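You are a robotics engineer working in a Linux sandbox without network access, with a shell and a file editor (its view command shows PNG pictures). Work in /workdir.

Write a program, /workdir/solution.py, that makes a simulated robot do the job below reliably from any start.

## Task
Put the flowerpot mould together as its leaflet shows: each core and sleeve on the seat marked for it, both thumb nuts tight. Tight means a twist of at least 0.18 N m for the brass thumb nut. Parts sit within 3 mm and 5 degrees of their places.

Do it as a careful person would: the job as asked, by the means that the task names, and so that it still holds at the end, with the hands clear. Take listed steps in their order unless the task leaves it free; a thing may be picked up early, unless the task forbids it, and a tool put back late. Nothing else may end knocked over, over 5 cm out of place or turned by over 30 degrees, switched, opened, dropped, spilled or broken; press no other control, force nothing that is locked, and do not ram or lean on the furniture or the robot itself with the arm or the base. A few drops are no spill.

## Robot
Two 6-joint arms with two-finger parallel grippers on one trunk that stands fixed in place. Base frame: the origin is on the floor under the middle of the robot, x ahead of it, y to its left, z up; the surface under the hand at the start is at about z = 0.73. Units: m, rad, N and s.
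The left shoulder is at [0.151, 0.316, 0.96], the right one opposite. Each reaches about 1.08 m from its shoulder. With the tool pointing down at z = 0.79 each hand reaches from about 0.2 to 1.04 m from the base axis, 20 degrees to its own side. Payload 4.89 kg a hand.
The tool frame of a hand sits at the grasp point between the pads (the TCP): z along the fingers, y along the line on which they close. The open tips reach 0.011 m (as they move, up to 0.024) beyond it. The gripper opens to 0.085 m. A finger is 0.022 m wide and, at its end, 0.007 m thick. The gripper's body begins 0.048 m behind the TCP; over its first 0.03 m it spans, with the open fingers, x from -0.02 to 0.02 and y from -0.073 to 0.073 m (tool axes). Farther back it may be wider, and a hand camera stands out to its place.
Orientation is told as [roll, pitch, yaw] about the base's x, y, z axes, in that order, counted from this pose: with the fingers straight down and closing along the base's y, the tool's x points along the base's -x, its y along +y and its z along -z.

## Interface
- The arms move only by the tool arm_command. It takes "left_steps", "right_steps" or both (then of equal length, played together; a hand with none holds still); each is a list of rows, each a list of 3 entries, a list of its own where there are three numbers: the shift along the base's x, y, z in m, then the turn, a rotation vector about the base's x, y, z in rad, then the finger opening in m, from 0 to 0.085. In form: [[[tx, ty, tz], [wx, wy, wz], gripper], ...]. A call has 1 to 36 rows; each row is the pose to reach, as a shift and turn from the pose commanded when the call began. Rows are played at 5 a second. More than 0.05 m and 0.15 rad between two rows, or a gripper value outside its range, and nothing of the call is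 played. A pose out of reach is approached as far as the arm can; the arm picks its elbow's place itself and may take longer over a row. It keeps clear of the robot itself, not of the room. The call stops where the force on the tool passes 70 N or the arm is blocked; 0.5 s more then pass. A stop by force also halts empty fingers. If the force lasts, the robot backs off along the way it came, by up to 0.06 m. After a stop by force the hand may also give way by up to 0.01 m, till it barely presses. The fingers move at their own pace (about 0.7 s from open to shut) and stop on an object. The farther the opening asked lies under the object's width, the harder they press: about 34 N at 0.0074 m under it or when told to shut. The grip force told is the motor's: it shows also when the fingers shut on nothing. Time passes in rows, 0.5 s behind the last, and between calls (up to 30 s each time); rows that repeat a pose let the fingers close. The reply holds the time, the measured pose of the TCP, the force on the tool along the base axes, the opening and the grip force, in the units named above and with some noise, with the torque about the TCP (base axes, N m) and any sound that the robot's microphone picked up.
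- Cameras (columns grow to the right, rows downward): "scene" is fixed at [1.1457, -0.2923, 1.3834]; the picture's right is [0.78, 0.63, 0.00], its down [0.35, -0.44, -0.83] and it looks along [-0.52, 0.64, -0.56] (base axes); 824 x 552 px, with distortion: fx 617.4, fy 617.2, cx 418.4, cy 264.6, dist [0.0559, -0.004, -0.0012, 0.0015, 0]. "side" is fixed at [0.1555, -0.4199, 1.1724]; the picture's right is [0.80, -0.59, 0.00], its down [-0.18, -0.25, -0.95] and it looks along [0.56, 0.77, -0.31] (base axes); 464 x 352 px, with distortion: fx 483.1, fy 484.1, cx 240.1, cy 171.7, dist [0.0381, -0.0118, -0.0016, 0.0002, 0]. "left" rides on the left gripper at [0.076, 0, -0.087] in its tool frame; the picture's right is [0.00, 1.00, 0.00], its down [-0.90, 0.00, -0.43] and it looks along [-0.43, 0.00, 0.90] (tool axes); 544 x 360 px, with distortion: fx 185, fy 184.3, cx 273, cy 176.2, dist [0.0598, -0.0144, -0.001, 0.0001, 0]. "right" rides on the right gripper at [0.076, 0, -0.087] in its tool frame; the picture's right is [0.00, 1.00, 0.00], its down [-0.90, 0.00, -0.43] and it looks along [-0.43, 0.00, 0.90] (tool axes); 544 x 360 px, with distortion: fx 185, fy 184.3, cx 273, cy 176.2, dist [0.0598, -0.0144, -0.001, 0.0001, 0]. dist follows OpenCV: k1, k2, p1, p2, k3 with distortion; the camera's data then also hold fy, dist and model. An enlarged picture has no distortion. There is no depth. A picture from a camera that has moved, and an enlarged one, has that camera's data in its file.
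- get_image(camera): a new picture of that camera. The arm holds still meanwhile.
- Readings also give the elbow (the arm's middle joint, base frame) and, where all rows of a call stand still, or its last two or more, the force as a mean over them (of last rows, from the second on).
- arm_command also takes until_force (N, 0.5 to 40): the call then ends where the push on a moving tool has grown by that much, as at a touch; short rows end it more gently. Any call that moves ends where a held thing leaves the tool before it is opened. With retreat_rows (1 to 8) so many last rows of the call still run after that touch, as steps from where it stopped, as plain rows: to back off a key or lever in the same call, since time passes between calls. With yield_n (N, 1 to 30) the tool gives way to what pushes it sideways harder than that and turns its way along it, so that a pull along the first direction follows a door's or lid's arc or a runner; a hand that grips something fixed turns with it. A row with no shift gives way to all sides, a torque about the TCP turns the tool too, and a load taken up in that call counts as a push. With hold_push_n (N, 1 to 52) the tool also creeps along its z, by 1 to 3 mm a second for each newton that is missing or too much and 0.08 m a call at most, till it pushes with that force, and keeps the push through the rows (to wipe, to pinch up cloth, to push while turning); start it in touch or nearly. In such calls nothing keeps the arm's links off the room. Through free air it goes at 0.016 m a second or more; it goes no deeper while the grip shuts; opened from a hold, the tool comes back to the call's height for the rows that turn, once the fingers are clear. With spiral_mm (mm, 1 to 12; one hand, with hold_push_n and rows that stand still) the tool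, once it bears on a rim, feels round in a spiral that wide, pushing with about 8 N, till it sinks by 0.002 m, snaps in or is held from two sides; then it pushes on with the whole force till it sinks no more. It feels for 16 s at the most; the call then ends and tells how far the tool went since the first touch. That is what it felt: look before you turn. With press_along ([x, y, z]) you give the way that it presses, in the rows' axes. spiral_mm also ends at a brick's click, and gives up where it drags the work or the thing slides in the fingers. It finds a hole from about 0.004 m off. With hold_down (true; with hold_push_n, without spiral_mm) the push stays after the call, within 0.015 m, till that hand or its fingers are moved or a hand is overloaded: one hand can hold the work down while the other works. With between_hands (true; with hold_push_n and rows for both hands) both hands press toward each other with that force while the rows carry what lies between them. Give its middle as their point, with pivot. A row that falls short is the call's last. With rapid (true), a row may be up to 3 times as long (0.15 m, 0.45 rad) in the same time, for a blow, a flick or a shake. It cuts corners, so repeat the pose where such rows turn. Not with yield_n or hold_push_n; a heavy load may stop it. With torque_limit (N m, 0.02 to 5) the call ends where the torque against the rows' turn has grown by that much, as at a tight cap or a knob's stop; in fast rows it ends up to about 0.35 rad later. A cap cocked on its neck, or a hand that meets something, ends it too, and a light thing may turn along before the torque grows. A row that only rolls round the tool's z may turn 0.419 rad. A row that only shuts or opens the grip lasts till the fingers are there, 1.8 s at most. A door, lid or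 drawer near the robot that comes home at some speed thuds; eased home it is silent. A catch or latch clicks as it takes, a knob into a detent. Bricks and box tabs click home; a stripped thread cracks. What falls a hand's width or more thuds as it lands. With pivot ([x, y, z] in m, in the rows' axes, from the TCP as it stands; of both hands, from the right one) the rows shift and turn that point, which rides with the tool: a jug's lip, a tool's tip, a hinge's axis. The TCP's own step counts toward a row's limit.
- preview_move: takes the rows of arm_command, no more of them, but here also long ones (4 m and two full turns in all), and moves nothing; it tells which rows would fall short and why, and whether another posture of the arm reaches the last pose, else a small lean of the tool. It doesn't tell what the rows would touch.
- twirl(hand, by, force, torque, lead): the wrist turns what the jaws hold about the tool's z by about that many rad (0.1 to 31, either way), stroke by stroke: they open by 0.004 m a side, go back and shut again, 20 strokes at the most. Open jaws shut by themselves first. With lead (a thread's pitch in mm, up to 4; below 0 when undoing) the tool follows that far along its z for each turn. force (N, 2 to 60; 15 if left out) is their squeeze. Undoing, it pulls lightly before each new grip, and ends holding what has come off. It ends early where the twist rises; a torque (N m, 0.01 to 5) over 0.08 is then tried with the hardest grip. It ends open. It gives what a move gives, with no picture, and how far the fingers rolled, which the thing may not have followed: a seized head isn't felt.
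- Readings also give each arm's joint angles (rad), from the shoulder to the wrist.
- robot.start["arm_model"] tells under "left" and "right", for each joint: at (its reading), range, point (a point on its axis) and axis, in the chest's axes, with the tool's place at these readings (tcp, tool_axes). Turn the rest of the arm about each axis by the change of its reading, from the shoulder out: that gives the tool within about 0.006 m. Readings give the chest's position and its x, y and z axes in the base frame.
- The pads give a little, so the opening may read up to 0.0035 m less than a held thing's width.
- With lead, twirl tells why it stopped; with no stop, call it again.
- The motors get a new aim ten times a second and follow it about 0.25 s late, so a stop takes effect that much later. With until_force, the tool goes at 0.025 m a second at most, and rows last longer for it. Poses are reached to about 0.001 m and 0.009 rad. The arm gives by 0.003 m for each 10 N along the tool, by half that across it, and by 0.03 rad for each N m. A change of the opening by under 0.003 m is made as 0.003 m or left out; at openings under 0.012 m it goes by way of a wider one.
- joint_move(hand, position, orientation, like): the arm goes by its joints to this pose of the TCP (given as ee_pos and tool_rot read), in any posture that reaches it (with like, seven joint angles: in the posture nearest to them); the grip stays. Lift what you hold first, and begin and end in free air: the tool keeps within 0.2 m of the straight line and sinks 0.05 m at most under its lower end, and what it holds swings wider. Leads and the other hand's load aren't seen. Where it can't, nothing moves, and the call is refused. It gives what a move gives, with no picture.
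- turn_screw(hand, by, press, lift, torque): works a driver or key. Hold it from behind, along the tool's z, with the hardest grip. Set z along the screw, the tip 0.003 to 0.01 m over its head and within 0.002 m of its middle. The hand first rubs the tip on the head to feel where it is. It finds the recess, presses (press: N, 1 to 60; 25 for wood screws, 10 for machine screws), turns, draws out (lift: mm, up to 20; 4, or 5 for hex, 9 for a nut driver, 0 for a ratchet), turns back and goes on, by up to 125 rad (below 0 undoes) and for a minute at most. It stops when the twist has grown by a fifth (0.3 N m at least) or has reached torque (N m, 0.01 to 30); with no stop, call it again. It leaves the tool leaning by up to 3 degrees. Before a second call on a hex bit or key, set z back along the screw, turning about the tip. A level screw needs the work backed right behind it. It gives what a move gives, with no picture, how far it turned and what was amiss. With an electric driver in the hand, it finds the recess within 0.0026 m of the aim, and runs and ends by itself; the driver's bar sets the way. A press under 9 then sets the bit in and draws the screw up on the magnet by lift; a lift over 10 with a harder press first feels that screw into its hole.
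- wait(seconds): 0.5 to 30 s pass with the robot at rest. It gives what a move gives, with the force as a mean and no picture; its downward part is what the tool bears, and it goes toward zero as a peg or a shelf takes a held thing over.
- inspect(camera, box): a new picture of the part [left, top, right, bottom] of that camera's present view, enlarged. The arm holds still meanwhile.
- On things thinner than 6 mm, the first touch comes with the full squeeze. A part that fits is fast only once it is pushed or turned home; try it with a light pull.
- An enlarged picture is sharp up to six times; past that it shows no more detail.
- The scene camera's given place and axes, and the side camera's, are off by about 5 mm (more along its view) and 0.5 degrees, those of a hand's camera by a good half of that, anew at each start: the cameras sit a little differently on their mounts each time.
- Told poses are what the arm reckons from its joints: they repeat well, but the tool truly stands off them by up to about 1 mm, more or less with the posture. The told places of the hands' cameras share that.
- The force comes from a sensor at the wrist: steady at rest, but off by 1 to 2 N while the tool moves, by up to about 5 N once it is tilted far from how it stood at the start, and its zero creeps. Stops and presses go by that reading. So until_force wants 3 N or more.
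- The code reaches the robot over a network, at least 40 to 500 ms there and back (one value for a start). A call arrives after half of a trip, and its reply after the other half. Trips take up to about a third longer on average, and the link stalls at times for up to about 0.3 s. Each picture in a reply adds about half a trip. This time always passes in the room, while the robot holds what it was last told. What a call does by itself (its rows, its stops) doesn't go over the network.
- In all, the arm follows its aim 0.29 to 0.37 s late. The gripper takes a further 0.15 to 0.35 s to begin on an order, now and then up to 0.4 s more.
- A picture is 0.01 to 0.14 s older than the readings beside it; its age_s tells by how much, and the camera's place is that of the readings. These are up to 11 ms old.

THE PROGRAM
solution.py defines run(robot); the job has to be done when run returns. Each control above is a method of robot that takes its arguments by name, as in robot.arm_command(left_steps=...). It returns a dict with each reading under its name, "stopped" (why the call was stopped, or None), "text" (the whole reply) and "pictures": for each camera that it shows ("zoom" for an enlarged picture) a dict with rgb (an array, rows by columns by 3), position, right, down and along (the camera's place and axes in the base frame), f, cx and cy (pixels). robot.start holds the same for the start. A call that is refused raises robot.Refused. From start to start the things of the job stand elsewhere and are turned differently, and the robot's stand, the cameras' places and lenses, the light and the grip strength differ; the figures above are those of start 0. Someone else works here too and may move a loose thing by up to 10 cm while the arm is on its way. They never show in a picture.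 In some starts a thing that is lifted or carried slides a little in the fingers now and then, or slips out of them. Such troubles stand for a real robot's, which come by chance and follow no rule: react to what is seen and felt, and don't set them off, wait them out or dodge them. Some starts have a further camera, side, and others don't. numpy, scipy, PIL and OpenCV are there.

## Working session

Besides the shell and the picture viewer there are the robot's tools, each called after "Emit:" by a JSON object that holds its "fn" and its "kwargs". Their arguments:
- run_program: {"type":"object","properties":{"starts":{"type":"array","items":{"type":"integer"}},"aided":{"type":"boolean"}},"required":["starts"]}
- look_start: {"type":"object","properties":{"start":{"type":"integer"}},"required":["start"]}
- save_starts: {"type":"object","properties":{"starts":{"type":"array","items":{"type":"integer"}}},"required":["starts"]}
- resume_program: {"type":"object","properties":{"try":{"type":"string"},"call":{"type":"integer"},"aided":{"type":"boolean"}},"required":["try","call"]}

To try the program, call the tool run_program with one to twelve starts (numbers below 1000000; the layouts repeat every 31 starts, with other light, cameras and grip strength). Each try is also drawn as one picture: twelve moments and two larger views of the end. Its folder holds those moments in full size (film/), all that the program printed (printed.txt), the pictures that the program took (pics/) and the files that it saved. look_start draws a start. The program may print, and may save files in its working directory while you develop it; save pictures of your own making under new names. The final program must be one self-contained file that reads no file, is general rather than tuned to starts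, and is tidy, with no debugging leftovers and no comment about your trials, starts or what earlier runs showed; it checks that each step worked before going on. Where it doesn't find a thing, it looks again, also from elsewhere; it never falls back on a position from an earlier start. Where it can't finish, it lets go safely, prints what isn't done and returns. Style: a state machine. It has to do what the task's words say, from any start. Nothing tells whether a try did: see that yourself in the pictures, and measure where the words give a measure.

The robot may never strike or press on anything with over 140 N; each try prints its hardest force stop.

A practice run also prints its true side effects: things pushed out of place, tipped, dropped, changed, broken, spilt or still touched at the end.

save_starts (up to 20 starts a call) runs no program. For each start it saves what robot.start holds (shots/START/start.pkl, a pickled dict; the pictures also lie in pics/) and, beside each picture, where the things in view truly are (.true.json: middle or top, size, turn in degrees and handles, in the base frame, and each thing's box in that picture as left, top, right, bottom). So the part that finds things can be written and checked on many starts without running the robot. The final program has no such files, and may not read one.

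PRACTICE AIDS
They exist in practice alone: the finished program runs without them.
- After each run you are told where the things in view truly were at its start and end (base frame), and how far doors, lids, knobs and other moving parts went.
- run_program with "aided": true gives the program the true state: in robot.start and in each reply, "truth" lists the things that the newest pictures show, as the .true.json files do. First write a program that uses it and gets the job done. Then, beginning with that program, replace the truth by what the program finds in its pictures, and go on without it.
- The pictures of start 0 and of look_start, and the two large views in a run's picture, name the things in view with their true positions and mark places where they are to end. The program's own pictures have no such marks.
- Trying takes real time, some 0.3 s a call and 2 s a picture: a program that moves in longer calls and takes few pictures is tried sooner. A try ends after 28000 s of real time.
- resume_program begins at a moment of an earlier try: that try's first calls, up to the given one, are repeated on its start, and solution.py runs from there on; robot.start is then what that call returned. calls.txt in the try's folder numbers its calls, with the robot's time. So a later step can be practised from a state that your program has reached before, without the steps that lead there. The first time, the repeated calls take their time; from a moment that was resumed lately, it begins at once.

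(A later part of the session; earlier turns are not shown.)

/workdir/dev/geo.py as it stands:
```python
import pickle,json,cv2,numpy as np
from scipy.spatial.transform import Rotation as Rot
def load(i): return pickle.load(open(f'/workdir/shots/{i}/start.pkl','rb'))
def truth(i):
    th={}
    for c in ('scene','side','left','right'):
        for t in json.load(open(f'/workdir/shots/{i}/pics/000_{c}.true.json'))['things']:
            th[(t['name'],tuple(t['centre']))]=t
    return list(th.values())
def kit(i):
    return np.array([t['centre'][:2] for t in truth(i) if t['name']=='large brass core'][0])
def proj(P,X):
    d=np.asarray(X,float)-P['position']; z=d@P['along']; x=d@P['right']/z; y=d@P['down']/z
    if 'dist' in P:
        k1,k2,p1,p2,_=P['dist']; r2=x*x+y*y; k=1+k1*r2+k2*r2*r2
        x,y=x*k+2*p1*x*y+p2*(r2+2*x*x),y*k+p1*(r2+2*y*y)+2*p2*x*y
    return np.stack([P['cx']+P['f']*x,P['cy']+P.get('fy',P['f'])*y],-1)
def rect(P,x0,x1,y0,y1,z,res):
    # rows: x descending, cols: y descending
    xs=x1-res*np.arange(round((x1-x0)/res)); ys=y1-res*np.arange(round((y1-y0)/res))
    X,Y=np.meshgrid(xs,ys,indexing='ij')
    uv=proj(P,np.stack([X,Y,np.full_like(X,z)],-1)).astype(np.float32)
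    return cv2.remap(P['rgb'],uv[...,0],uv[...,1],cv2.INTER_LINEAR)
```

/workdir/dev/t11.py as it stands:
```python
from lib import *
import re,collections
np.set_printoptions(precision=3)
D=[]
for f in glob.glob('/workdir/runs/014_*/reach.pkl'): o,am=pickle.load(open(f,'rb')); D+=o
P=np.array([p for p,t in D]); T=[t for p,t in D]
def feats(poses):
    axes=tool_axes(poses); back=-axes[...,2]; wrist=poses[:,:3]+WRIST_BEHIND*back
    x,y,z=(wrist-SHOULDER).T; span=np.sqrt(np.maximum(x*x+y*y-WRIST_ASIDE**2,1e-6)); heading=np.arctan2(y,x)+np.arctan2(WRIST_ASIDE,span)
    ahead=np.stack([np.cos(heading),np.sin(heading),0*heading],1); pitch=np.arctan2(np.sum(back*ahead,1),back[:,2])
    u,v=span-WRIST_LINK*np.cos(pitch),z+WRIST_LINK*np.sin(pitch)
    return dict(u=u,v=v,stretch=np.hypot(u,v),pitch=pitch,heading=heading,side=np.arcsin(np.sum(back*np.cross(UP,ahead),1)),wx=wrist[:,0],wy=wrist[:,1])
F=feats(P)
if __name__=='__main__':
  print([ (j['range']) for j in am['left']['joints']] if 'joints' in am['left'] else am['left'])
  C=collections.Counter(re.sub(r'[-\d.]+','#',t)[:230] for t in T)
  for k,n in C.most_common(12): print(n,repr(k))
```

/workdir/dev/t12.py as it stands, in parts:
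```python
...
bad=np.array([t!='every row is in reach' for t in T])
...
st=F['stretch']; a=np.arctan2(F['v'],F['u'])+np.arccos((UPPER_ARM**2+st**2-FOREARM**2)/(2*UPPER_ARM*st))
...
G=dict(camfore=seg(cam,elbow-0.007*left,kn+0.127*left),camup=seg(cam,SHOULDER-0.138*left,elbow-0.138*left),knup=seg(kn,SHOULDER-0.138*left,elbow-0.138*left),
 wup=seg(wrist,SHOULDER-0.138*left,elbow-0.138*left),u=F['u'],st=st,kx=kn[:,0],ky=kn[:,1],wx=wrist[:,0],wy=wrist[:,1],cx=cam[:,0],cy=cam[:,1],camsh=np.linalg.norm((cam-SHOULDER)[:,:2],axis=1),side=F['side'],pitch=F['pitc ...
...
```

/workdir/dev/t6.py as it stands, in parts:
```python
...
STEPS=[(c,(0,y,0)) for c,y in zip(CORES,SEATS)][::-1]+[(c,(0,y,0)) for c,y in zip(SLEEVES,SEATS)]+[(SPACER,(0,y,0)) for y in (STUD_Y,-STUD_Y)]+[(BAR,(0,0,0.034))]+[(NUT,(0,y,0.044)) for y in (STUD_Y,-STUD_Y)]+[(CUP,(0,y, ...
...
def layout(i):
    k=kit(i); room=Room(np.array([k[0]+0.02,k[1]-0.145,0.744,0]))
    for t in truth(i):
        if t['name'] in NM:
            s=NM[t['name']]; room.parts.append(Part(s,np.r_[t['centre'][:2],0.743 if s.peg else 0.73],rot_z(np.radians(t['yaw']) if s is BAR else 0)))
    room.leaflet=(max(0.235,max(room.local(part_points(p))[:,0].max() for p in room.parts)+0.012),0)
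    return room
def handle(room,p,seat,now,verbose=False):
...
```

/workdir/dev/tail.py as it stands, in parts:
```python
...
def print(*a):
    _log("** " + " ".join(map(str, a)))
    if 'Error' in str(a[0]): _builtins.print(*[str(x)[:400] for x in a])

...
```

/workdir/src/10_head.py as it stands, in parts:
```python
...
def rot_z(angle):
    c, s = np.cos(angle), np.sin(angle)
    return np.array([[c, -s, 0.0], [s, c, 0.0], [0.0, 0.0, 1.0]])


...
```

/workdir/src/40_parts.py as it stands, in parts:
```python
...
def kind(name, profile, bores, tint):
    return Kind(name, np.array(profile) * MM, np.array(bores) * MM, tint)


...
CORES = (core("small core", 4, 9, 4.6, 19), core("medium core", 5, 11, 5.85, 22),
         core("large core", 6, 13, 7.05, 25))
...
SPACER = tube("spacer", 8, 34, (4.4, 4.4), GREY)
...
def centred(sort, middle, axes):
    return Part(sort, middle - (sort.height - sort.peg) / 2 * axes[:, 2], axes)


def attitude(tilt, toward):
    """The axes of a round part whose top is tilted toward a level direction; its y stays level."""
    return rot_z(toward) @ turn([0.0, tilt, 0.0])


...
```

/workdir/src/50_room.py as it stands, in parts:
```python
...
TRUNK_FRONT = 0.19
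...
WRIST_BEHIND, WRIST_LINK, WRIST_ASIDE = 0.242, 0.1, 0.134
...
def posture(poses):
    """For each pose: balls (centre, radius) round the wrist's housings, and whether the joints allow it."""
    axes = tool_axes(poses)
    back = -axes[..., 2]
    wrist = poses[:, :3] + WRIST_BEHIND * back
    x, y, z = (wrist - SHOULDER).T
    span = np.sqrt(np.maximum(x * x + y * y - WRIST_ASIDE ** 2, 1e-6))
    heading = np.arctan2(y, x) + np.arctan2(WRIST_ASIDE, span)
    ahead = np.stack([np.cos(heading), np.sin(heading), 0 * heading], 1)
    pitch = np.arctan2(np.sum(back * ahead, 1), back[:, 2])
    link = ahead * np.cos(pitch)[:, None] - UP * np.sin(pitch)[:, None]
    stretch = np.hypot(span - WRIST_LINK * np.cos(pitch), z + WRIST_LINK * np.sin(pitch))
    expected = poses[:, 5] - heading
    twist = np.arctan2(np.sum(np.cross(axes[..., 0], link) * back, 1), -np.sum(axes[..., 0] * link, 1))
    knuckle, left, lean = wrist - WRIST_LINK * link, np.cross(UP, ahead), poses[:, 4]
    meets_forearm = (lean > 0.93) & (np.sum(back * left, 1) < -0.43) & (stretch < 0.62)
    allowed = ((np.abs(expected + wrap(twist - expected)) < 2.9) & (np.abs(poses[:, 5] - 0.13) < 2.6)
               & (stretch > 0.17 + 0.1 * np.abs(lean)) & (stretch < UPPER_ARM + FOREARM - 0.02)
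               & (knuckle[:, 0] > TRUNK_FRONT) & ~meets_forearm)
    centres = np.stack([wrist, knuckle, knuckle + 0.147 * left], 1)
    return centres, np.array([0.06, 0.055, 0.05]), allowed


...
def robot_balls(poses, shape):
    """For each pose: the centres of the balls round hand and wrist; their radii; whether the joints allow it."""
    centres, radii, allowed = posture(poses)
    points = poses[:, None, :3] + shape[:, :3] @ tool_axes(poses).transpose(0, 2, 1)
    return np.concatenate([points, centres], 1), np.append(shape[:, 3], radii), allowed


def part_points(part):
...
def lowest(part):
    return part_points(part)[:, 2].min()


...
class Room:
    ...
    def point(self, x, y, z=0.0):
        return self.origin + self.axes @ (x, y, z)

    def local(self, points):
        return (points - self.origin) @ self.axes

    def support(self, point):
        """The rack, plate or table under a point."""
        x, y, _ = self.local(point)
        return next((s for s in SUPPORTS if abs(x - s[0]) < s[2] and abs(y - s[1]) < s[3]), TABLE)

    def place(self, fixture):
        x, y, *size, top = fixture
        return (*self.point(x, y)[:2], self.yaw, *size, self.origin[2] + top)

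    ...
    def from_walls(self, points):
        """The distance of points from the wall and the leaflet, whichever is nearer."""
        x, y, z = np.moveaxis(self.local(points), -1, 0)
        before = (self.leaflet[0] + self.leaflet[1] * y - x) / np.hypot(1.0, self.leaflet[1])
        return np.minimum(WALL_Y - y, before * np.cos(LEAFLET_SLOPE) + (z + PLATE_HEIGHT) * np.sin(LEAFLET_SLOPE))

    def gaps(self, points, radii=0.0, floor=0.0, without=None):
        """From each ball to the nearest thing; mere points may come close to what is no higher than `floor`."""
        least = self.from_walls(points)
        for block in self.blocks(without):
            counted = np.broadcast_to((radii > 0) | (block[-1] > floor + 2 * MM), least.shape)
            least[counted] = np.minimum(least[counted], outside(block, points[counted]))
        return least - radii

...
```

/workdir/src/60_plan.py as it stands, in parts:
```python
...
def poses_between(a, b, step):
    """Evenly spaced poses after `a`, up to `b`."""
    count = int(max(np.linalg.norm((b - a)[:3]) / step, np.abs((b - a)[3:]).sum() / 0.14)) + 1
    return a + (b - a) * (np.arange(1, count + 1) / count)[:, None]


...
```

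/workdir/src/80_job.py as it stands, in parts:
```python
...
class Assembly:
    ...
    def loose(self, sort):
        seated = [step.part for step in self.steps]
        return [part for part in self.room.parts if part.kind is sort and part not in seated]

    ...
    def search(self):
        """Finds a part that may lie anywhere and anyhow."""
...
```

```bash
cd /workdir/dev; sed -i 's#runs/014_\*#runs/01[45]_*#' t11.py; cat > t15.py <<'E'
from t12 import *
lean=P[:,4]; kx=G['kx']
for a,b in ((-0.81,-0.4),(-0.4,0.3),(0.3,0.6),(0.6,0.8),(0.8,0.95),(0.95,1.1)):
    print(a,b,[f'{(m&bad).sum()}/{m.sum()}' for c,d in((0.1,0.125),(0.125,0.135),(0.135,0.15),(0.15,0.17),(0.17,0.2),(0.2,0.24),(0.24,0.28),(0.28,0.35)) for m in [(lean>=a)&(lean<b)&(st>=c)&(st<d)&(kx>0.19)]])
keys=['st','u','kx','ky','side','pitch','lean','z','camfore','camup','wup','knup','camsh']
print(keys)
for k in sorted(np.flatnonzero(bad&(kx>0.19)&(st>0.13)&(lean<0.95)),key=lambda k:lean[k]):
    print(' '.join(f'{G[n][k]*1000:5.0f}' for n in keys),f'yaw {P[k,5]:.1f}',re.search(r'short by (\S+) m and (\S+)',T[k]).groups(),T[k][32:75])
E
python3 t15.py | head -90
```

```text
-0.81 -0.4 ['9/9', '5/5', '12/15', '4/23', '0/47', '3/59', '0/5', '0/15']
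-0.4 0.3 ['58/58', '30/30', '71/82', '11/123', '2/73', '0/51', '0/51', '0/97']
0.3 0.6 ['7/7', '2/2', '7/7', '7/22', '0/35', '0/22', '0/4', '0/8']
0.6 0.8 ['4/4', '4/4', '10/11', '0/11', '3/19', '0/29', '0/6', '0/6']
0.8 0.95 ['0/0', '1/1', '3/3', '2/3', '5/15', '0/21', '0/7', '0/2']
0.95 1.1 ['1/1', '1/1', '1/2', '1/5', '5/15', '12/33', '12/44', '5/26']
['st', 'u', 'kx', 'ky', 'side', 'pitch', 'lean', 'z', 'camfore', 'camup', 'wup', 'knup', 'camsh']
  164   124   243   414   200  -778  -798   755   212   291   120   151   293 yaw 0.5 ('0.054', '0.0') 3 (row 3: the arm would meet the robot's bo
  150   111   194   309   307  -734  -784   755   217   279   109   138   284 yaw -0.3 ('0.096', '0.0') 3 (row 3: the arm would meet the robot's bo
  222   143   256   434   399   690  -780   894   278   186   244   203   240 yaw -1.7 ('0.024', '0.0') 3 (row 3: the arm would meet the robot's bo
  205    59   201   461   481   600  -749   922   278   112   199   188   198 yaw -1.0 ('0.046', '0.0') 3 (row 3: the arm would meet the robot's bo
  138   136   242   363   170  -719  -735   820   210   284   153   127   296 yaw 0.2 ('0.013', '0.0') 3 (row 3: the arm would meet the robot's bo
  134   123   236   466   412  -519  -651   765   222   287   147   123   282 yaw 0.4 ('0.079', '0.0') 3 (row 3: the arm would meet the robot's bo
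  143   141   231   327  -514   401  -641   755   243   282   230   132   240 yaw 2.4 ('0.007', '0.0') 3 (row 3: the arm would meet the robot's bo
  155   143   219   306  -321  -546  -626   755   196   305   165   143   279 yaw 0.7 ('0.004', '0.0') 3 (row 3: the arm would meet the robot's bo
  135   135   250   422  -618    77  -622   755   225   295   219   124   255 yaw 2.5 ('0.016', '0.0') 3 (row 3: the arm would meet the robot's bo
  140   140   245   479   605    90  -611   755   255   296   225   129   286 yaw -0.6 ('0.022', '0.0') 3 (row 3: the arm would meet the robot's bo
  155   102   228   434    43   583  -584   820   267   197   196   143   213 yaw -2.1 ('0.028', '0.0') 3 (row 3: the arm would meet the robot's bo
  139   133   242   370   407   370  -543   755   264   275   225   128   261 yaw -1.7 ('0.016', '0.0') 3 (row 3: the arm would meet the robot's bo
  144   140   219   531   453   268  -522   755   258   286   232   133   273 yaw -0.7 ('0.029', '0.0') 3 (row 3: the arm would meet the robot's bo
  139   113   210   330   409   310  -508   799   259   237   214   128   247 yaw -1.9 ('0.015', '0.0') 3 (row 3: the arm would meet the robot's bo
  149   -27   197   427   391   285  -479   864   257    86   137   138   153 yaw -0.4 ('0.115', '0.0') 3 (row 3: the arm would meet the robot's bo
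  211   173   276   456   -40   454  -456   820   267   279   273   193   295 yaw -2.4 ('0.067', '0.0') 3 (row 3: joint 6 at its end (1 is at the s
  134   119   234   378  -418  -171  -450   820   224   237   222   123   256 yaw 1.8 ('0.014', '0.0') 3 (row 3: the arm would meet the robot's bo
  145   136   249   448   334  -295  -442   820   212   249   227   133   265 yaw 0.1 ('0.008', '0.0') 3 (row 3: the arm would meet the robot's bo
  148   -93   192   427   246   352  -427   820   254   102    92   143    91 yaw -0.1 ('0.194', '0.0') 3 (row 3: the arm would meet the robot's bo
  139   139   244   361  -376  -181  -416   755   225   282   211   128   273 yaw 1.6 ('0.016', '0.0') 3 (row 3: the arm would meet the robot's bo
  152   -91   206   485    52   401  -405   820   263    90    83   140   130 yaw -0.4 ('0.174', '0.0') 3 (row 3: the arm would meet the robot's bo
  173   -96   198   359   303   243  -386   856   249    61   122   161   107 yaw -0.4 ('0.118', '0.0') 3 (row 3: the arm would meet the robot's bo
  156    42   193   466   302   233  -379   863   250   154   188   144   192 yaw -0.6 ('0.05', '0.0') 3 (row 3: the arm would meet the robot's bo
  148   140   249   378    15  -371  -371   820   201   235   227   137   256 yaw 0.5 ('0.003', '0.0') 3 (row 3: the arm would meet the robot's bo
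  142   142   255   418  -335  -140  -362   755   232   279   219   131   278 yaw 1.9 ('0.012', '0.0') 3 (row 3: the arm would meet the robot's bo
  139   137   236   494   356    27  -357   755   230   282   226   128   265 yaw -0.5 ('0.023', '0.0') 3 (row 3: the arm would meet the robot's bo
  146   146   230   319   298  -178  -346   751   209   281   218   134   262 yaw -0.8 ('0.013', '0.0') 3 (row 3: the arm would meet the robot's bo
  130   116   224   486    22  -309  -310   820   201   203   217   120   228 yaw 1.2 ('0.047', '0.0') 3 (row 3: the arm would meet the robot's bo
  148   120   207   523   279   -56  -284   820   213   230   235   136   238 yaw 0.1 ('0.031', '0.0') 3 (row 3: the arm would meet the robot's bo
  187    31   197   413   254   -21  -255   912   214   135   228   172   163 yaw -0.2 ('0.016', '0.0') 3 (row 3: the arm would meet the robot's bo
  137   101   202   509   168  -189  -252   837   196   185   225   126   206 yaw 0.8 ('0.068', '0.0') 3 (row 3: the arm would meet the robot's bo
  145   124   237   466    48  -216  -222   820   197   197   233   133   221 yaw 0.9 ('0.007', '0.0') 3 (row 3: the arm would meet the robot's bo
  143    83   215   393    64   207  -217   820   260   232   205   132   251 yaw -2.0 ('0.011', '0.0') 3 (row 3: the arm would meet the robot's bo
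  140    88   212   471   171   132  -215   820   239   227   210   129   235 yaw -0.9 ('0.025', '0.0') 3 (row 3: the arm would meet the robot's bo
  131   130   245   398   123  -160  -201   755   193   238   210   120   222 yaw 0.0 ('0.023', '0.0') 3 (row 3: the arm would meet the robot's bo
  143   104   193   314   180    -1  -180   820   209   221   226   132   222 yaw -1.3 ('0.012', '0.0') 3 (row 3: the arm would meet the robot's bo
  148   104   229   402   139    70  -156   820   226   241   226   137   243 yaw -1.2 ('0.006', '0.0') 3 (row 3: the arm would meet the robot's bo
  138   130   238   475   106    35  -112   765   216   280   227   127   260 yaw -0.8 ('0.016', '0.0') 3 (row 3: the arm would meet the robot's bo
  146   142   197   282   104   -21  -106   755   195   270   232   134   242 yaw -1.4 ('0.004', '0.0') 3 (row 3: the arm would meet the robot's bo
  138   104   204   331    37   -98  -105   820   191   162   225   127   186 yaw 0.0 ('0.013', '0.0') 3 (row 3: the arm would meet the robot's bo
  139   132   241   471    86    54  -101   755   226   298   227   128   277 yaw -1.1 ('0.016', '0.0') 3 (row 3: the arm would meet the robot's bo
  149   112   231   388    93   -16   -95   820   195   220   233   138   214 yaw -0.7 ('0.005', '0.0') 3 (row 3: the arm would meet the robot's bo
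  137     8   194   408    34   -72   -80   863   188    62   180   126   118 yaw 1.0 ('0.067', '0.0') 3 (row 3: the arm would meet the robot's bo
  142   104   208   337    -6   -54   -54   820   207   149   227   131   197 yaw 0.5 ('0.011', '0.0') 3 (row 3: the arm would meet the robot's bo
  131    82   215   393    16    -2   -16   820   188   197   209   120   183 yaw -0.6 ('0.024', '0.0') 3 (row 3: the arm would meet the robot's bo
  135   130   247   416     0     0    -0   755   247   323   223   124   315 yaw -1.9 ('0.014', '0.0') 3 (row 3: the arm would meet the robot's bo
  148   144   232   515     0     0     0   755   273   339   236   137   351 yaw -2.1 ('0.079', '0.0') 3 (row 3: joint 6 at its end (1 is at the s
  143   100   190   315     0     0     0   820   225   261   224   131   259 yaw -2.0 ('0.012', '0.0') 3 (row 3: the arm would meet the robot's bo
  142    99   226   403     0     0     0   820   254   178   223   131   254 yaw 1.8 ('0.012', '0.0') 3 (row 3: the arm would meet the robot's bo
  144   139   220   527     0     0     0   755   228   211   231   132   242 yaw 1.9 ('0.01', '0.0') 3 (row 3: the arm would meet the robot's bo
  144   101   228   416     0     0     0   820   193   138   225   132   174 yaw 0.7 ('0.011', '0.0') 3 (row 3: the arm would meet the robot's bo
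  137    92   215   468     0     0     0   820   203   231   217   126   220 yaw -0.6 ('0.028', '0.0') 3 (row 3: the arm would meet the robot's bo
  135    89   220   406     0     0     0   820   261   270   215   125   292 yaw -2.1 ('0.02', '0.0') 3 (row 3: the arm would meet the robot's bo
  146    75   210   453     0     0     0   843   180   167   215   135   160 yaw 0.1 ('0.015', '0.0') 3 (row 3: the arm would meet the robot's bo
  140    96   222   389     0     0     0   820   276   220   221   129   291 yaw 2.4 ('0.013', '0.0') 3 (row 3: the arm would meet the robot's bo
  145   141   208   545     0     0     0   755   182   215   233   134   199 yaw 1.0 ('0.009', '0.0') 3 (row 3: the arm would meet the robot's bo
  130   125   211   523     0     0     0   755   260   236   219   119   281 yaw 2.6 ('0.056', '0.0') 3 (row 3: the arm would meet the robot's bo
  145   134   219   524     0     0     0   772   178   215   233   133   198 yaw 0.6 ('0.011', '0.0') 3 (row 3: the arm would meet the robot's bo
  150   110   227   466     0     0     0   820   205   250   232   138   240 yaw -0.7 ('0.006', '0.0') 3 (row 3: the arm would meet the robot's bo
  151    58   206   411     0     0     0   857   193   181   211   139   172 yaw -0.5 ('0.009', '0.0') 3 (row 3: the arm would meet the robot's bo
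  139    94   222   400     0     0     0   820   224   255   219   128   252 yaw -1.4 ('0.017', '0.0') 3 (row 3: the arm would meet the robot's bo
  144   140   221   313     0     0     0   755   277   283   232   133   324 yaw 1.9 ('0.003', '0.0') 3 (row 3: the arm would meet the robot's bo
  164   128   238   472     0     0     0   820   274   307   248   151   338 yaw -2.3 ('0.08', '0.0') 3 (row 3: joint 6 at its end (1 is at the s
  166    36   199   420     0     0     0   880   279   208   212   153   264 yaw -2.3 ('0.091', '0.0') 3 (row 3: joint 6 at its end (1 is at the s
  146   104   226   387     0     0     0   820   238   275   227   134   279 yaw -1.8 ('0.009', '0.0') 3 (row 3: the arm would meet the robot's bo
  139    95   224   407     0     0     0   820   237   152   219   128   226 yaw 1.5 ('0.015', '0.0') 3 (row 3: the arm would meet the robot's bo
  150   109   231   444     0     0     0   820   262   290   232   138   311 yaw -2.0 ('0.006', '0.0') 3 (row 3: the arm would meet the robot's bo
  166   163   218   560     0     0     0   751   281   352   252   153   371 yaw -2.2 ('0.184', '0.0') 3 (row 3: joint 6 at its end (1 is at the s
  146   141   227   519     0     0     0   755   191   206   233   134   203 yaw 1.0 ('0.006', '0.0') 3 (row 3: the arm would meet the robot's bo
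  142   137   230   509     0     0     0   755   227   209   230   131   240 yaw 1.7 ('0.014', '0.0') 3 (row 3: the arm would meet the robot's bo
  151   147   239   507     0     0     0   755   265   344   238   140   348 yaw -1.9 ('0.01', '0.0') 3 (row 3: joint 6 at its end (1 is at the s
  151    42   199   438     0     0     0   863   278   214   203   139   267 yaw -2.1 ('0.082', '0.0') 3 (row 3: joint 6 at its end (1 is at the s
  133   129   234   354     0     0     0   751   279   282   221   123   321 yaw 2.2 ('0.013', '0.0') 3 (row 3: the arm would meet the robot's bo
  146   105   227   387     0     0     0   820   237   161   228   135   233 yaw 1.4 ('0.007', '0.0') 3 (row 3: the arm would meet the robot's bo
  143   138   224   522     0     0     0   755   266   336   231   132   341 yaw -1.8 ('0.012', '0.0') 3 (row 3: joint 6 at its end (1 is at the s
  133    86   202   492     0     0     0   820   256   266   212   123   283 yaw -1.4 ('0.047', '0.0') 3 (row 3: the arm would meet the robot's bo
  138   133   206   540     0     0     0   755   283   317   226   127   344 yaw -2.4 ('0.228', '0.0') 3 (row 3: joint 6 at its end (1 is at the s
  147   -22   190   381     0     0     0   863   233    43   165   135   178 yaw 2.1 ('0.059', '0.0') 3 (row 3: the arm would meet the robot's bo
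  144   102   203   509     0     0     0   820   202   240   226   133   229 yaw -0.3 ('0.028', '0.0') 3 (row 3: the arm would meet the robot's bo
  152   148   201   561     0     0     0   755   278   340   239   140   357 yaw -2.0 ('0.129', '0.017') 3 (row 3: joint 6 at its end (1 is at the s
  162   126   229   492     0     0     0   820   267   307   246   150   331 yaw -1.9 ('0.017', '0.0') 3 (row 3: joint 6 at its end (1 is at the s
  138   133   204   542     0     0     0   755   220   307   226   127   284 yaw -0.7 ('0.053', '0.0') 3 (row 3: the arm would meet the robot's bo
  132   127   229   345     0     0     0   755   177   231   221   122   199 yaw -0.6 ('0.015', '0.0') 3 (row 3: the arm would meet the robot's bo
```

```bash
cd /workdir/dev; python3 - <<'E'
import re
s=open('../src/50_room.py').read()
s=s.replace("& (stretch > 0.17 + 0.1 * np.abs(lean)) &","& (stretch > 0.156 + 0.1 * lean ** 2) &")
open('../src/50_room.py','w').write(s)
E
cat > t15.py <<'E'
from t12 import *
lean=P[:,4]; kx=G['kx']; ok=posture(P)[2]
print(ok.sum(),(ok&bad).sum())
keys=['st','u','kx','ky','side','pitch','lean','z','camfore','camup','wup','knup','camsh']
print(keys)
for k in sorted(np.flatnonzero(bad&ok),key=lambda k:lean[k]):
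    print(' '.join(f'{G[n][k]*1000:5.0f}' for n in keys),f'yaw {P[k,5]:.1f}',re.search(r'short by (\S+) m and (\S+)',T[k]).groups(),T[k][32:75])
m=(st>0.148)&(st<0.165)&(np.abs(lean)<0.4)&(kx>0.21)&np.array(['joint 6' not in t for t in T])
print([(round(st[k]*1000),round(lean[k],2),int(bad[k])) for k in sorted(np.flatnonzero(m),key=lambda k:st[k])])
E
python3 t15.py | sed 's/np.float64//g'; python3 t6.py 19
```

```text
1006 5
['st', 'u', 'kx', 'ky', 'side', 'pitch', 'lean', 'z', 'camfore', 'camup', 'wup', 'knup', 'camsh']
  222   143   256   434   399   690  -780   894   278   186   244   203   240 yaw -1.7 ('0.024', '0.0') 3 (row 3: the arm would meet the robot's bo
  173   -96   198   359   303   243  -386   856   249    61   122   161   107 yaw -0.4 ('0.118', '0.0') 3 (row 3: the arm would meet the robot's bo
  187    31   197   413   254   -21  -255   912   214   135   228   172   163 yaw -0.2 ('0.016', '0.0') 3 (row 3: the arm would meet the robot's bo
  199   163   221   555    79   627   631   820   215    97   250   183   180 yaw 1.5 ('0.009', '0.0') 3 (row 3: the arm would meet the robot's bo
  319   319   198   738    49  1089  1090   755   208   216   365   281   241 yaw 1.6 ('0.006', '0.0') 3 (row 3: the arm would meet the robot's bo
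[(148, (-0.37), 1), (148, (0.0), 0), (148, (-0.16), 1), (149, (-0.23), 0), (149, (-0.36), 0), (149, (0.0), 0), (149, (-0.09), 1), (150, (0.0), 1), (150, (0.0), 0), (150, (0.0), 0), (150, (0.0), 1), (150, (0.0), 0), (150, (0.0), 0), (150, (-0.16), 0), (151, (-0.01), 0), (151, (0.0), 0), (151, (0.0), 1), (151, (0.02), 0), (152, (-0.29), 0), (153, (-0.37), 0), (153, (0.0), 0), (153, (0.26), 0), (153, (0.0), 0), (153, (-0.21), 0), (153, (-0.06), 0), (153, (0.0), 0), (154, (0.0), 0), (154, (0.0), 0), (154, (0.0), 0), (154, (0.0), 0), (155, (0.0), 0), (155, (0.0), 0), (155, (-0.16), 0), (156, (0.3), 0), (156, (0.0), 0), (156, (0.0), 0), (156, (0.0), 0), (156, (0.0), 0), (156, (0.0), 0), (156, (0.0), 0), (156, (0.04), 0), (157, (0.0), 0), (157, (0.0), 0), (157, (0.0), 0), (157, (0.0), 0), (158, (0.0), 0), (158, (-0.37), 0), (158, (0.0), 0), (158, (-0.38), 0), (159, (-0.28), 0), (159, (0.17), 0), (159, (0.3), 0), (159, (-0.18), 0), (160, (-0.02), 0), (160, (-0.38), 0), (160, (-0.4), 0), (160, (0.0), 0), (160, (0.0), 0), (160, (0.0), 0), (160, (0.0), 0), (160, (0.0), 0), (160, (-0.14), 0), (161, (0.0), 0), (161, (-0.15), 0), (161, (0.0), 0), (161, (-0.09), 0), (161, (0.0), 0), (161, (-0.06), 0), (161, (-0.09), 0), (162, (0.0), 0), (162, (0.0), 0), (162, (0.0), 0), (162, (0.0), 0), (163, (-0.18), 0), (163, (0.0), 0), (163, (0.0), 0), (163, (0.0), 0), (163, (-0.15), 0), (164, (0.02), 0), (164, (0.0), 0), (164, (-0.16), 0), (164, (0.0), 0), (164, (0.17), 0), (164, (0.33), 0), (164, (-0.2), 0), (164, (-0.04), 0), (164, (0.0), 0)]
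19 9 large co l0.17>0.17 g9 c0.1 n15 h33 t0; medium c l0.25>0.25 g9 c0.5 n13 h49 t1; small co l0.17>0.17 g8 c0.0 n10 h48 t0; yellow s l0.00>0.00 g24 c0.0 n8 h45 t0; red slee l0.00>0.00 g5 c0.6 n21 h48 t2; blue sle l0.00>0.00 g12 c0.0 n13 h60 t0; spacer l0.00>0.00 g72 c0.0 n14 h77 t0; spacer l0.00>0.00 g3 c0.3 n13 h77 t3; clamp ba l0.17>0.17 g12 c0.0 n16 h77 t0; thumb nu l0.00>0.00 g24 c0.0 n11 h77 t0; thumb nu l0.00>0.00 g11 c0.0 n10 h77 t0; pouring  l0.00>0.00 g9 c0.0 n17 h70 t0; pouring  l0.00>0.00 g9 c0.0 n12 h73 t0; pouring  l0.00>0.00 g14 c0.0 n11 h70 t0
```

```bash
cd /workdir/dev; python3 - <<'E'
s=open('../src/50_room.py').read()
s=s.replace("""    stretch = np.hypot(span - WRIST_LINK * np.cos(pitch), z + WRIST_LINK * np.sin(pitch))
""","""    out = span - WRIST_LINK * np.cos(pitch)
    stretch = np.hypot(out, z + WRIST_LINK * np.sin(pitch))
""")
s=s.replace("& (knuckle[:, 0] > TRUNK_FRONT) & ~meets_forearm)","& (out > 0.09) & (knuckle[:, 0] > TRUNK_FRONT) & ~meets_forearm)")
open('../src/50_room.py','w').write(s)
E
python3 t15.py | head -6; (python3 t6.py $(seq 0 15) > a.out &); python3 t6.py $(seq 16 30) > b.out; sleep 20; cat a.out b.out | cut -c1-330
```

```text
997 3
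['st', 'u', 'kx', 'ky', 'side', 'pitch', 'lean', 'z', 'camfore', 'camup', 'wup', 'knup', 'camsh']
  222   143   256   434   399   690  -780   894   278   186   244   203   240 yaw -1.7 ('0.024', '0.0') 3 (row 3: the arm would meet the robot's bo
  199   163   221   555    79   627   631   820   215    97   250   183   180 yaw 1.5 ('0.009', '0.0') 3 (row 3: the arm would meet the robot's bo
  319   319   198   738    49  1089  1090   755   208   216   365   281   241 yaw 1.6 ('0.006', '0.0') 3 (row 3: the arm would meet the robot's bo
[(148, np.float64(-0.37), 1), (148, np.float64(0.0), 0), (148, np.float64(-0.16), 1), (149, np.float64(-0.23), 0), (149, np.float64(-0.36), 0), (149, np.float64(0.0), 0), (149, np.float64(-0.09), 1), (150, np.float64(0.0), 1), (150, np.float64(0.0), 0), (150, np.float64(0.0), 0), (150, np.float64(0.0), 1), (150, np.float64(0.0), 0), (150, np.float64(0.0), 0), (150, np.float64(-0.16), 0), (151, np.float64(-0.01), 0), (151, np.float64(0.0), 0), (151, np.float64(0.0), 1), (151, np.float64(0.02), 0), (152, np.float64(-0.29), 0), (153, np.float64(-0.37), 0), (153, np.float64(0.0), 0), (153, np.float64(0.26), 0), (153, np.float64(0.0), 0), (153, np.float64(-0.21), 0), (153, np.float64(-0.06), 0), (153, np.float64(0.0), 0), (154, np.float64(0.0), 0), (154, np.float64(0.0), 0), (154, np.float64(0.0), 0), (154, np.float64(0.0), 0), (155, np.float64(0.0), 0), (155, np.float64(0.0), 0), (155, np.float64(-0.16), 0), (156, np.float64(0.3), 0), (156, np.float64(0.0), 0), (156, np.float64(0.0), 0), (156, np.float64(0.0), 0), (156, np.float64(0.0), 0), (156, np.float64(0.0), 0), (156, np.float64(0.0), 0), (156, np.float64(0.04), 0), (157, np.float64(0.0), 0), (157, np.float64(0.0), 0), (157, np.float64(0.0), 0), (157, np.float64(0.0), 0), (158, np.float64(0.0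), 0), (158, np.float64(-0.37), 0), (158, np.float64(0.0), 0), (158, np.float64(-0.38), 0), (159, np.float64(-0.28), 0), (159, np.float64(0.17), 0), (159, np.float64(0.3), 0), (159, np.float64(-0.18), 0), (160, np.float64(-0.02), 0), (160, np.float64(-0.38), 0), (160, np.float64(-0.4), 0), (160, np.float64(0.0), 0), (160, np.float64(0.0), 0), (160, np.float64(0.0), 0), (160, np.float64(0.0), 0), (160, np.float64(0.0), 0), (160, np.float64(-0.14), 0), (161, np.float64(0.0), 0), (161, np.float64(-0.15), 0), (161, np.float64(0.0), 0), (161, np.float64(-0.09), 0), (161, np.float64(0.0), 0), (161, np.float64(-0.06), 0), (161, np.float64(-0.09), 0), (162, np.float64(0.0), 0), (162, np.float64(0.0), 0), (162, np.float64(0.0), 0), (162, np.float64(0.0), 0), (163, np.float64(-0.18), 0), (163, np.float64(0.0), 0), (163, np.float64(0.0), 0), (163, np.float64(0.0), 0), (163, np.float64(-0.15), 0), (164, np.float64(0.02), 0), (164, np.float64(0.0), 0), (164, np.float64(-0.16), 0), (164, np.float64(0.0), 0), (164, np.float64(0.17), 0), (164, np.float64(0.33), 0), (164, np.float64(-0.2), 0), (164, np.float64(-0.04), 0), (164, np.float64(0.0), 0)]
0 9 thumb nu l0.84>0.84 g4 c0.5 R0.0 n12 h12 t5
1 6 spacer l-0.40>-0.40 g12 c0.1 n16 h77 t2; thumb nu l-0.40>-0.40 g14 c0.5 R0.0 n10 h25 t1
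2 3 thumb nu l0.25>0.25 g9 c0.3 R0.0 n6 h20 t1
3 9 spacer l0.00>0.00 g4 c0.3 n13 h77 t2; thumb nu l0.59>0.59 g9 c0.5 R0.0 n13 h12 t2; thumb nu l0.59>0.59 g12 c0.5 R0.0 n11 h12 t2
4 4 spacer l0.00>0.00 g5 c0.2 n11 h77 t1
5 10 yellow s l0.59>0.59 g18 c0.0 n14 h61 t1; thumb nu l0.42>0.42 g14 c0.4 R0.0 n8 h12 t2; thumb nu l0.67>0.67 g10 c0.5 R0.0 n11 h25 t3
6 9 medium c l0.25>0.25 g6 c0.0 n13 h26 t1; red slee l0.42>0.42 g9 c0.0 n17 h48 t1; thumb nu l0.42>0.42 g11 c0.3 R0.0 n8 h23 t2
7 6 yellow s l0.59>0.59 g18 c0.0 n13 h47 t1; thumb nu l0.50>0.50 g20 c0.4 R0.0 n9 h12 t2
8 7 spacer l0.00>0.00 g6 c0.3 n11 h77 t1; thumb nu l0.42>0.42 g19 c0.3 R0.0 n8 h12 t2
9 8 thumb nu l0.50>0.50 g13 c0.5 R0.0 n10 h25 t2
10 13 thumb nu l0.50>0.50 g12 c0.3 R0.0 n8 h13 t3; thumb nu l0.76>0.76 g9 c0.5 R0.0 n11 h12 t4
11 7 thumb nu l0.25>0.25 g10 c0.2 R0.0 n6 h12 t1
12 6 red slee l0.50>0.50 g17 c0.0 n18 h60 t1; thumb nu l0.00>0.00 g6 c0.1 n21 h77 t0
13 7 yellow s l0.50>0.50 g10 c0.0 n13 h54 t1; red slee l0.50>0.50 g21 c0.0 n17 h48 t1
14 8 thumb nu l-0.32>-0.32 g7 c0.3 R0.0 n7 h12 t2
15 6 blue sle l0.42>0.42 g13 c0.0 n20 h60 t1; thumb nu l0.17>0.17 g15 c0.1 R0.0 n4 h12 t0
16 4 red slee l0.42>0.42 g18 c0.0 n17 h48 t1
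17 6 thumb nu l0.42>0.42 g9 c0.4 R0.0 n9 h25 t1; thumb nu l0.50>0.50 g7 c0.5 R0.0 n11 h25 t2
18 8 spacer l-0.48>-0.48 g7 c0.3 n15 h77 t3; thumb nu l-0.40>-0.40 g17 c0.5 R0.0 n10 h25 t2
19 7 red slee l0.00>0.00 g5 c0.6 n21 h48 t1; spacer l0.00>0.00 g3 c0.3 n13 h77 t3
20 5 blue sle l-0.56>-0.56 g11 c0.0 n20 h60 t1; thumb nu l0.00>0.00 g3 c0.0 n9 h77 t0
21 7 yellow s l0.59>0.59 g19 c0.0 n14 h45 t1; thumb nu l0.59>0.59 g7 c0.5 R0.0 n11 h24 t2; thumb nu l0.17>0.17 g9 c0.2 R0.0 n6 h12 t1
22 8 yellow s l0.50>0.50 g12 c0.0 n14 h45 t1; blue sle l0.67>0.67 g12 c0.1 n19 h60 t1; thumb nu l0.25>0.25 g15 c0.2 R0.0 n5 h12 t1; thumb nu l0.50>0.50 g8 c0.4 R0.0 n10 h25 t2
23 4 thumb nu l0.00>0.00 g6 c0.2 n13 h77 t0; thumb nu l0.34>0.34 g7 c0.2 R0.0 n6 h21 t1
24 8 red slee l0.59>0.59 g9 c0.0 n17 h48 t1; thumb nu l-0.24>-0.24 g16 c0.2 R0.0 n5 h12 t1; thumb nu l0.59>0.59 g10 c0.5 R0.0 n13 h12 t2
25 12 clamp ba l0.00>0.00 g10 c0.4 R0.0 n12 h25 t6; thumb nu l0.42>0.42 g12 c0.3 R0.0 n8 h23 t2
26 8 thumb nu l0.17>0.17 g8 c0.2 R0.0 n5 h12 t1; thumb nu l0.50>0.50 g10 c0.5 R0.0 n13 h18 t2
27 11 large co l0.25>0.25 g6 c0.0 n14 h60 t1; spacer l0.08>0.08 g3 c0.2 n15 h77 t2; thumb nu l0.00>0.00 g4 c0.0 n11 h77 t0; thumb nu l0.59>0.59 g8 c0.5 R0.0 n10 h25 t3
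28 10 large co l0.25>0.25 g5 c0.0 n14 h51 t1; yellow s l-0.40>-0.40 g4 c0.0 n18 h45 t3; red slee l0.42>0.42 g13 c0.0 n16 h48 t1
29 5 
30 6 yellow s l0.59>0.59 g18 c0.0 n16 h45 t2
```

```bash
cd /workdir/dev; (timeout 550 python3 t9.py 1 50 > a.out &); timeout 550 python3 t9.py 2 50 > b.out; sleep 5; cat a.out b.out | grep -c ok; cat a.out b.out | grep BAD | cut -c1-250; cat a.out b.out | awk '{print $NF}' | sort -n | tail -5
```

```text
90
BAD 30 medium c 107 [ 84 206  -3] | NONE t6 6
BAD 23 pouring  90 [  39 -117   -5] | NONE t6 7
BAD 5 red slee 90 [22  6 17] | NONE t10 10
BAD 16 large co 107 [-21  64  12] | l0.00>0.00 g9 c1.2 R1.9 , NOROUTE carry 2
BAD 24 spacer 90 [26 96 -6] | NONE t9 9
BAD 25 pouring  90 [   0 -111   -5] | NONE t5 5
BAD 5 thumb nu 90 [123 169  -1] | NONE t6 6
BAD 11 thumb nu 90 [28 68 13] | NONE t8 8
BAD 24 yellow s 90 [-28  26  15] | NONE t11 11
BAD 16 blue sle 90 [162 -30   5] | NOROUTE hover 0
10
10
10
11
12
```

```bash
cd /workdir/dev; cat > t9.py <<'E'
from t6 import *
def cases(seed,count):
  rng=np.random.default_rng(seed)
  for n in range(count):
    i=rng.integers(31); room=layout(i); loose=list(room.parts); k=rng.choice([0,1,2,3,4,5,6,7,9,10,11,12,13])
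    for s,seat in STEPS[:k]:
        p=next(p for p in loose if p.kind is s); loose.remove(p); p.origin=room.point(*seat); p.axes=rot_z(np.pi/2)
    s,seat=STEPS[k]; p=next(p for p in loose if p.kind is s); room.parts.remove(p)
    tilt=rng.choice([s.lying_tilt,np.pi],p=[0.7,0.3]) if s is not SPACER else np.pi/2
    if s in CORES: tilt=s.lying_tilt
    while True:
        xy=p.origin+rng.uniform()*(room.point(*seat)-p.origin)+rng.normal(0,0.04,3)
        q=centred(s,xy,attitude(tilt,rng.uniform(-3.14,3.14))); top=room.place(room.support(q.middle))[-1]
        q.origin[2]+=top-lowest(q)
        if room.gaps(part_points(q),floor=top).min()>0 and room.local(q.middle)[0]>-0.29: break
    room.parts.append(q)
    yield n,i,room,q,room.point(*seat)
if __name__=='__main__':
  only=list(map(int,sys.argv[3:]))
  for n,i,room,q,seat in cases(int(sys.argv[1]),int(sys.argv[2])):
    if only and n not in only: continue
    t0=time.time(); where=(room.local(q.middle)*1000).round().astype(int)
    out,ok,_=handle(room,q,seat,np.array([0.6,0.3,0.9,0,0,0]),True)
    print('ok ' if ok else 'BAD',sys.argv[1],n,'L',i,q.kind.name[:8],round(np.degrees(q.tilt)),round(np.degrees(q.yaw)),where,'|',' , '.join(o.split(' n')[0] for o in out),round(time.time()-t0),flush=True)
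E
grep -n BAD a.out b.out | cut -d: -f1,2 | tr '\n' ' '
cat > t16.py <<'E'
from t9 import *
import t6
_pr=plan_route
def pr(room,a,b,shape,step,low):
    r=_pr(room,a,b,shape,step,low)
    if r is None:
        print('from',a,'to',b); ps=poses_between(a,b,0.03); pts,rad,ok=robot_balls(ps,shape); print(ok.astype(int),(np.min(room.from_walls(pts)-rad,1)*1000).round())
    return r
t6.plan_route=pr
for seed in (1,2):
  bad=[k for k,l in enumerate(open('ab'[seed-1]+'.out')) if 'NOROUTE' in l]
  for n,i,room,q,seat in cases(seed,50):
    if n in bad: print(seed,n,handle(room,q,seat,np.array([0.6,0.3,0.9,0,0,0]),True))
E
python3 t16.py
```

```text
a.out:2 a.out:11 a.out:14 a.out:22 a.out:31 a.out:32 a.out:35 a.out:43 b.out:16 b.out:46 from [ 0.301  0.123  0.752  0.     1.092 -1.309] to [ 0.308  0.145  0.768 -0.    -0.768 -2.356]
[0 1 1 1 1 1 1 1 1 1 1 1 1 1 1 1 1 1 1 1 1] [323. 329. 335. 340. 344. 346. 347. 348. 331. 308. 286. 264. 245. 227. 211. 197. 185. 175. 166. 160. 155.]
1 21 (['l0.00>0.00 g9 c1.2 R1.9 n24 h68 t2', 'NOROUTE carry'], False, array([0.297, 0.139, 0.823, 0.   , 0.   , 1.833]))
from [0.723 0.325 0.872 0.    0.15  0.   ] to [0.647 0.331 0.82  0.    0.924 2.716]
[1 1 1 1 1 1 1 1 1 1 1 1 1 1 1 1 1 1 1 1 1 1 1 1 1] [ 60.  59.  58.  58.  58.  56.  52.  42.  32.  23.  14.   6.  -0.  -5.  -9. -11. -11.  -9.  -6.  -1.   5.  12.  21.  30.  41.]
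2 45 (['NOROUTE hover'], False, array([0.6, 0.3, 0.9, 0. , 0. , 0. ]))
```

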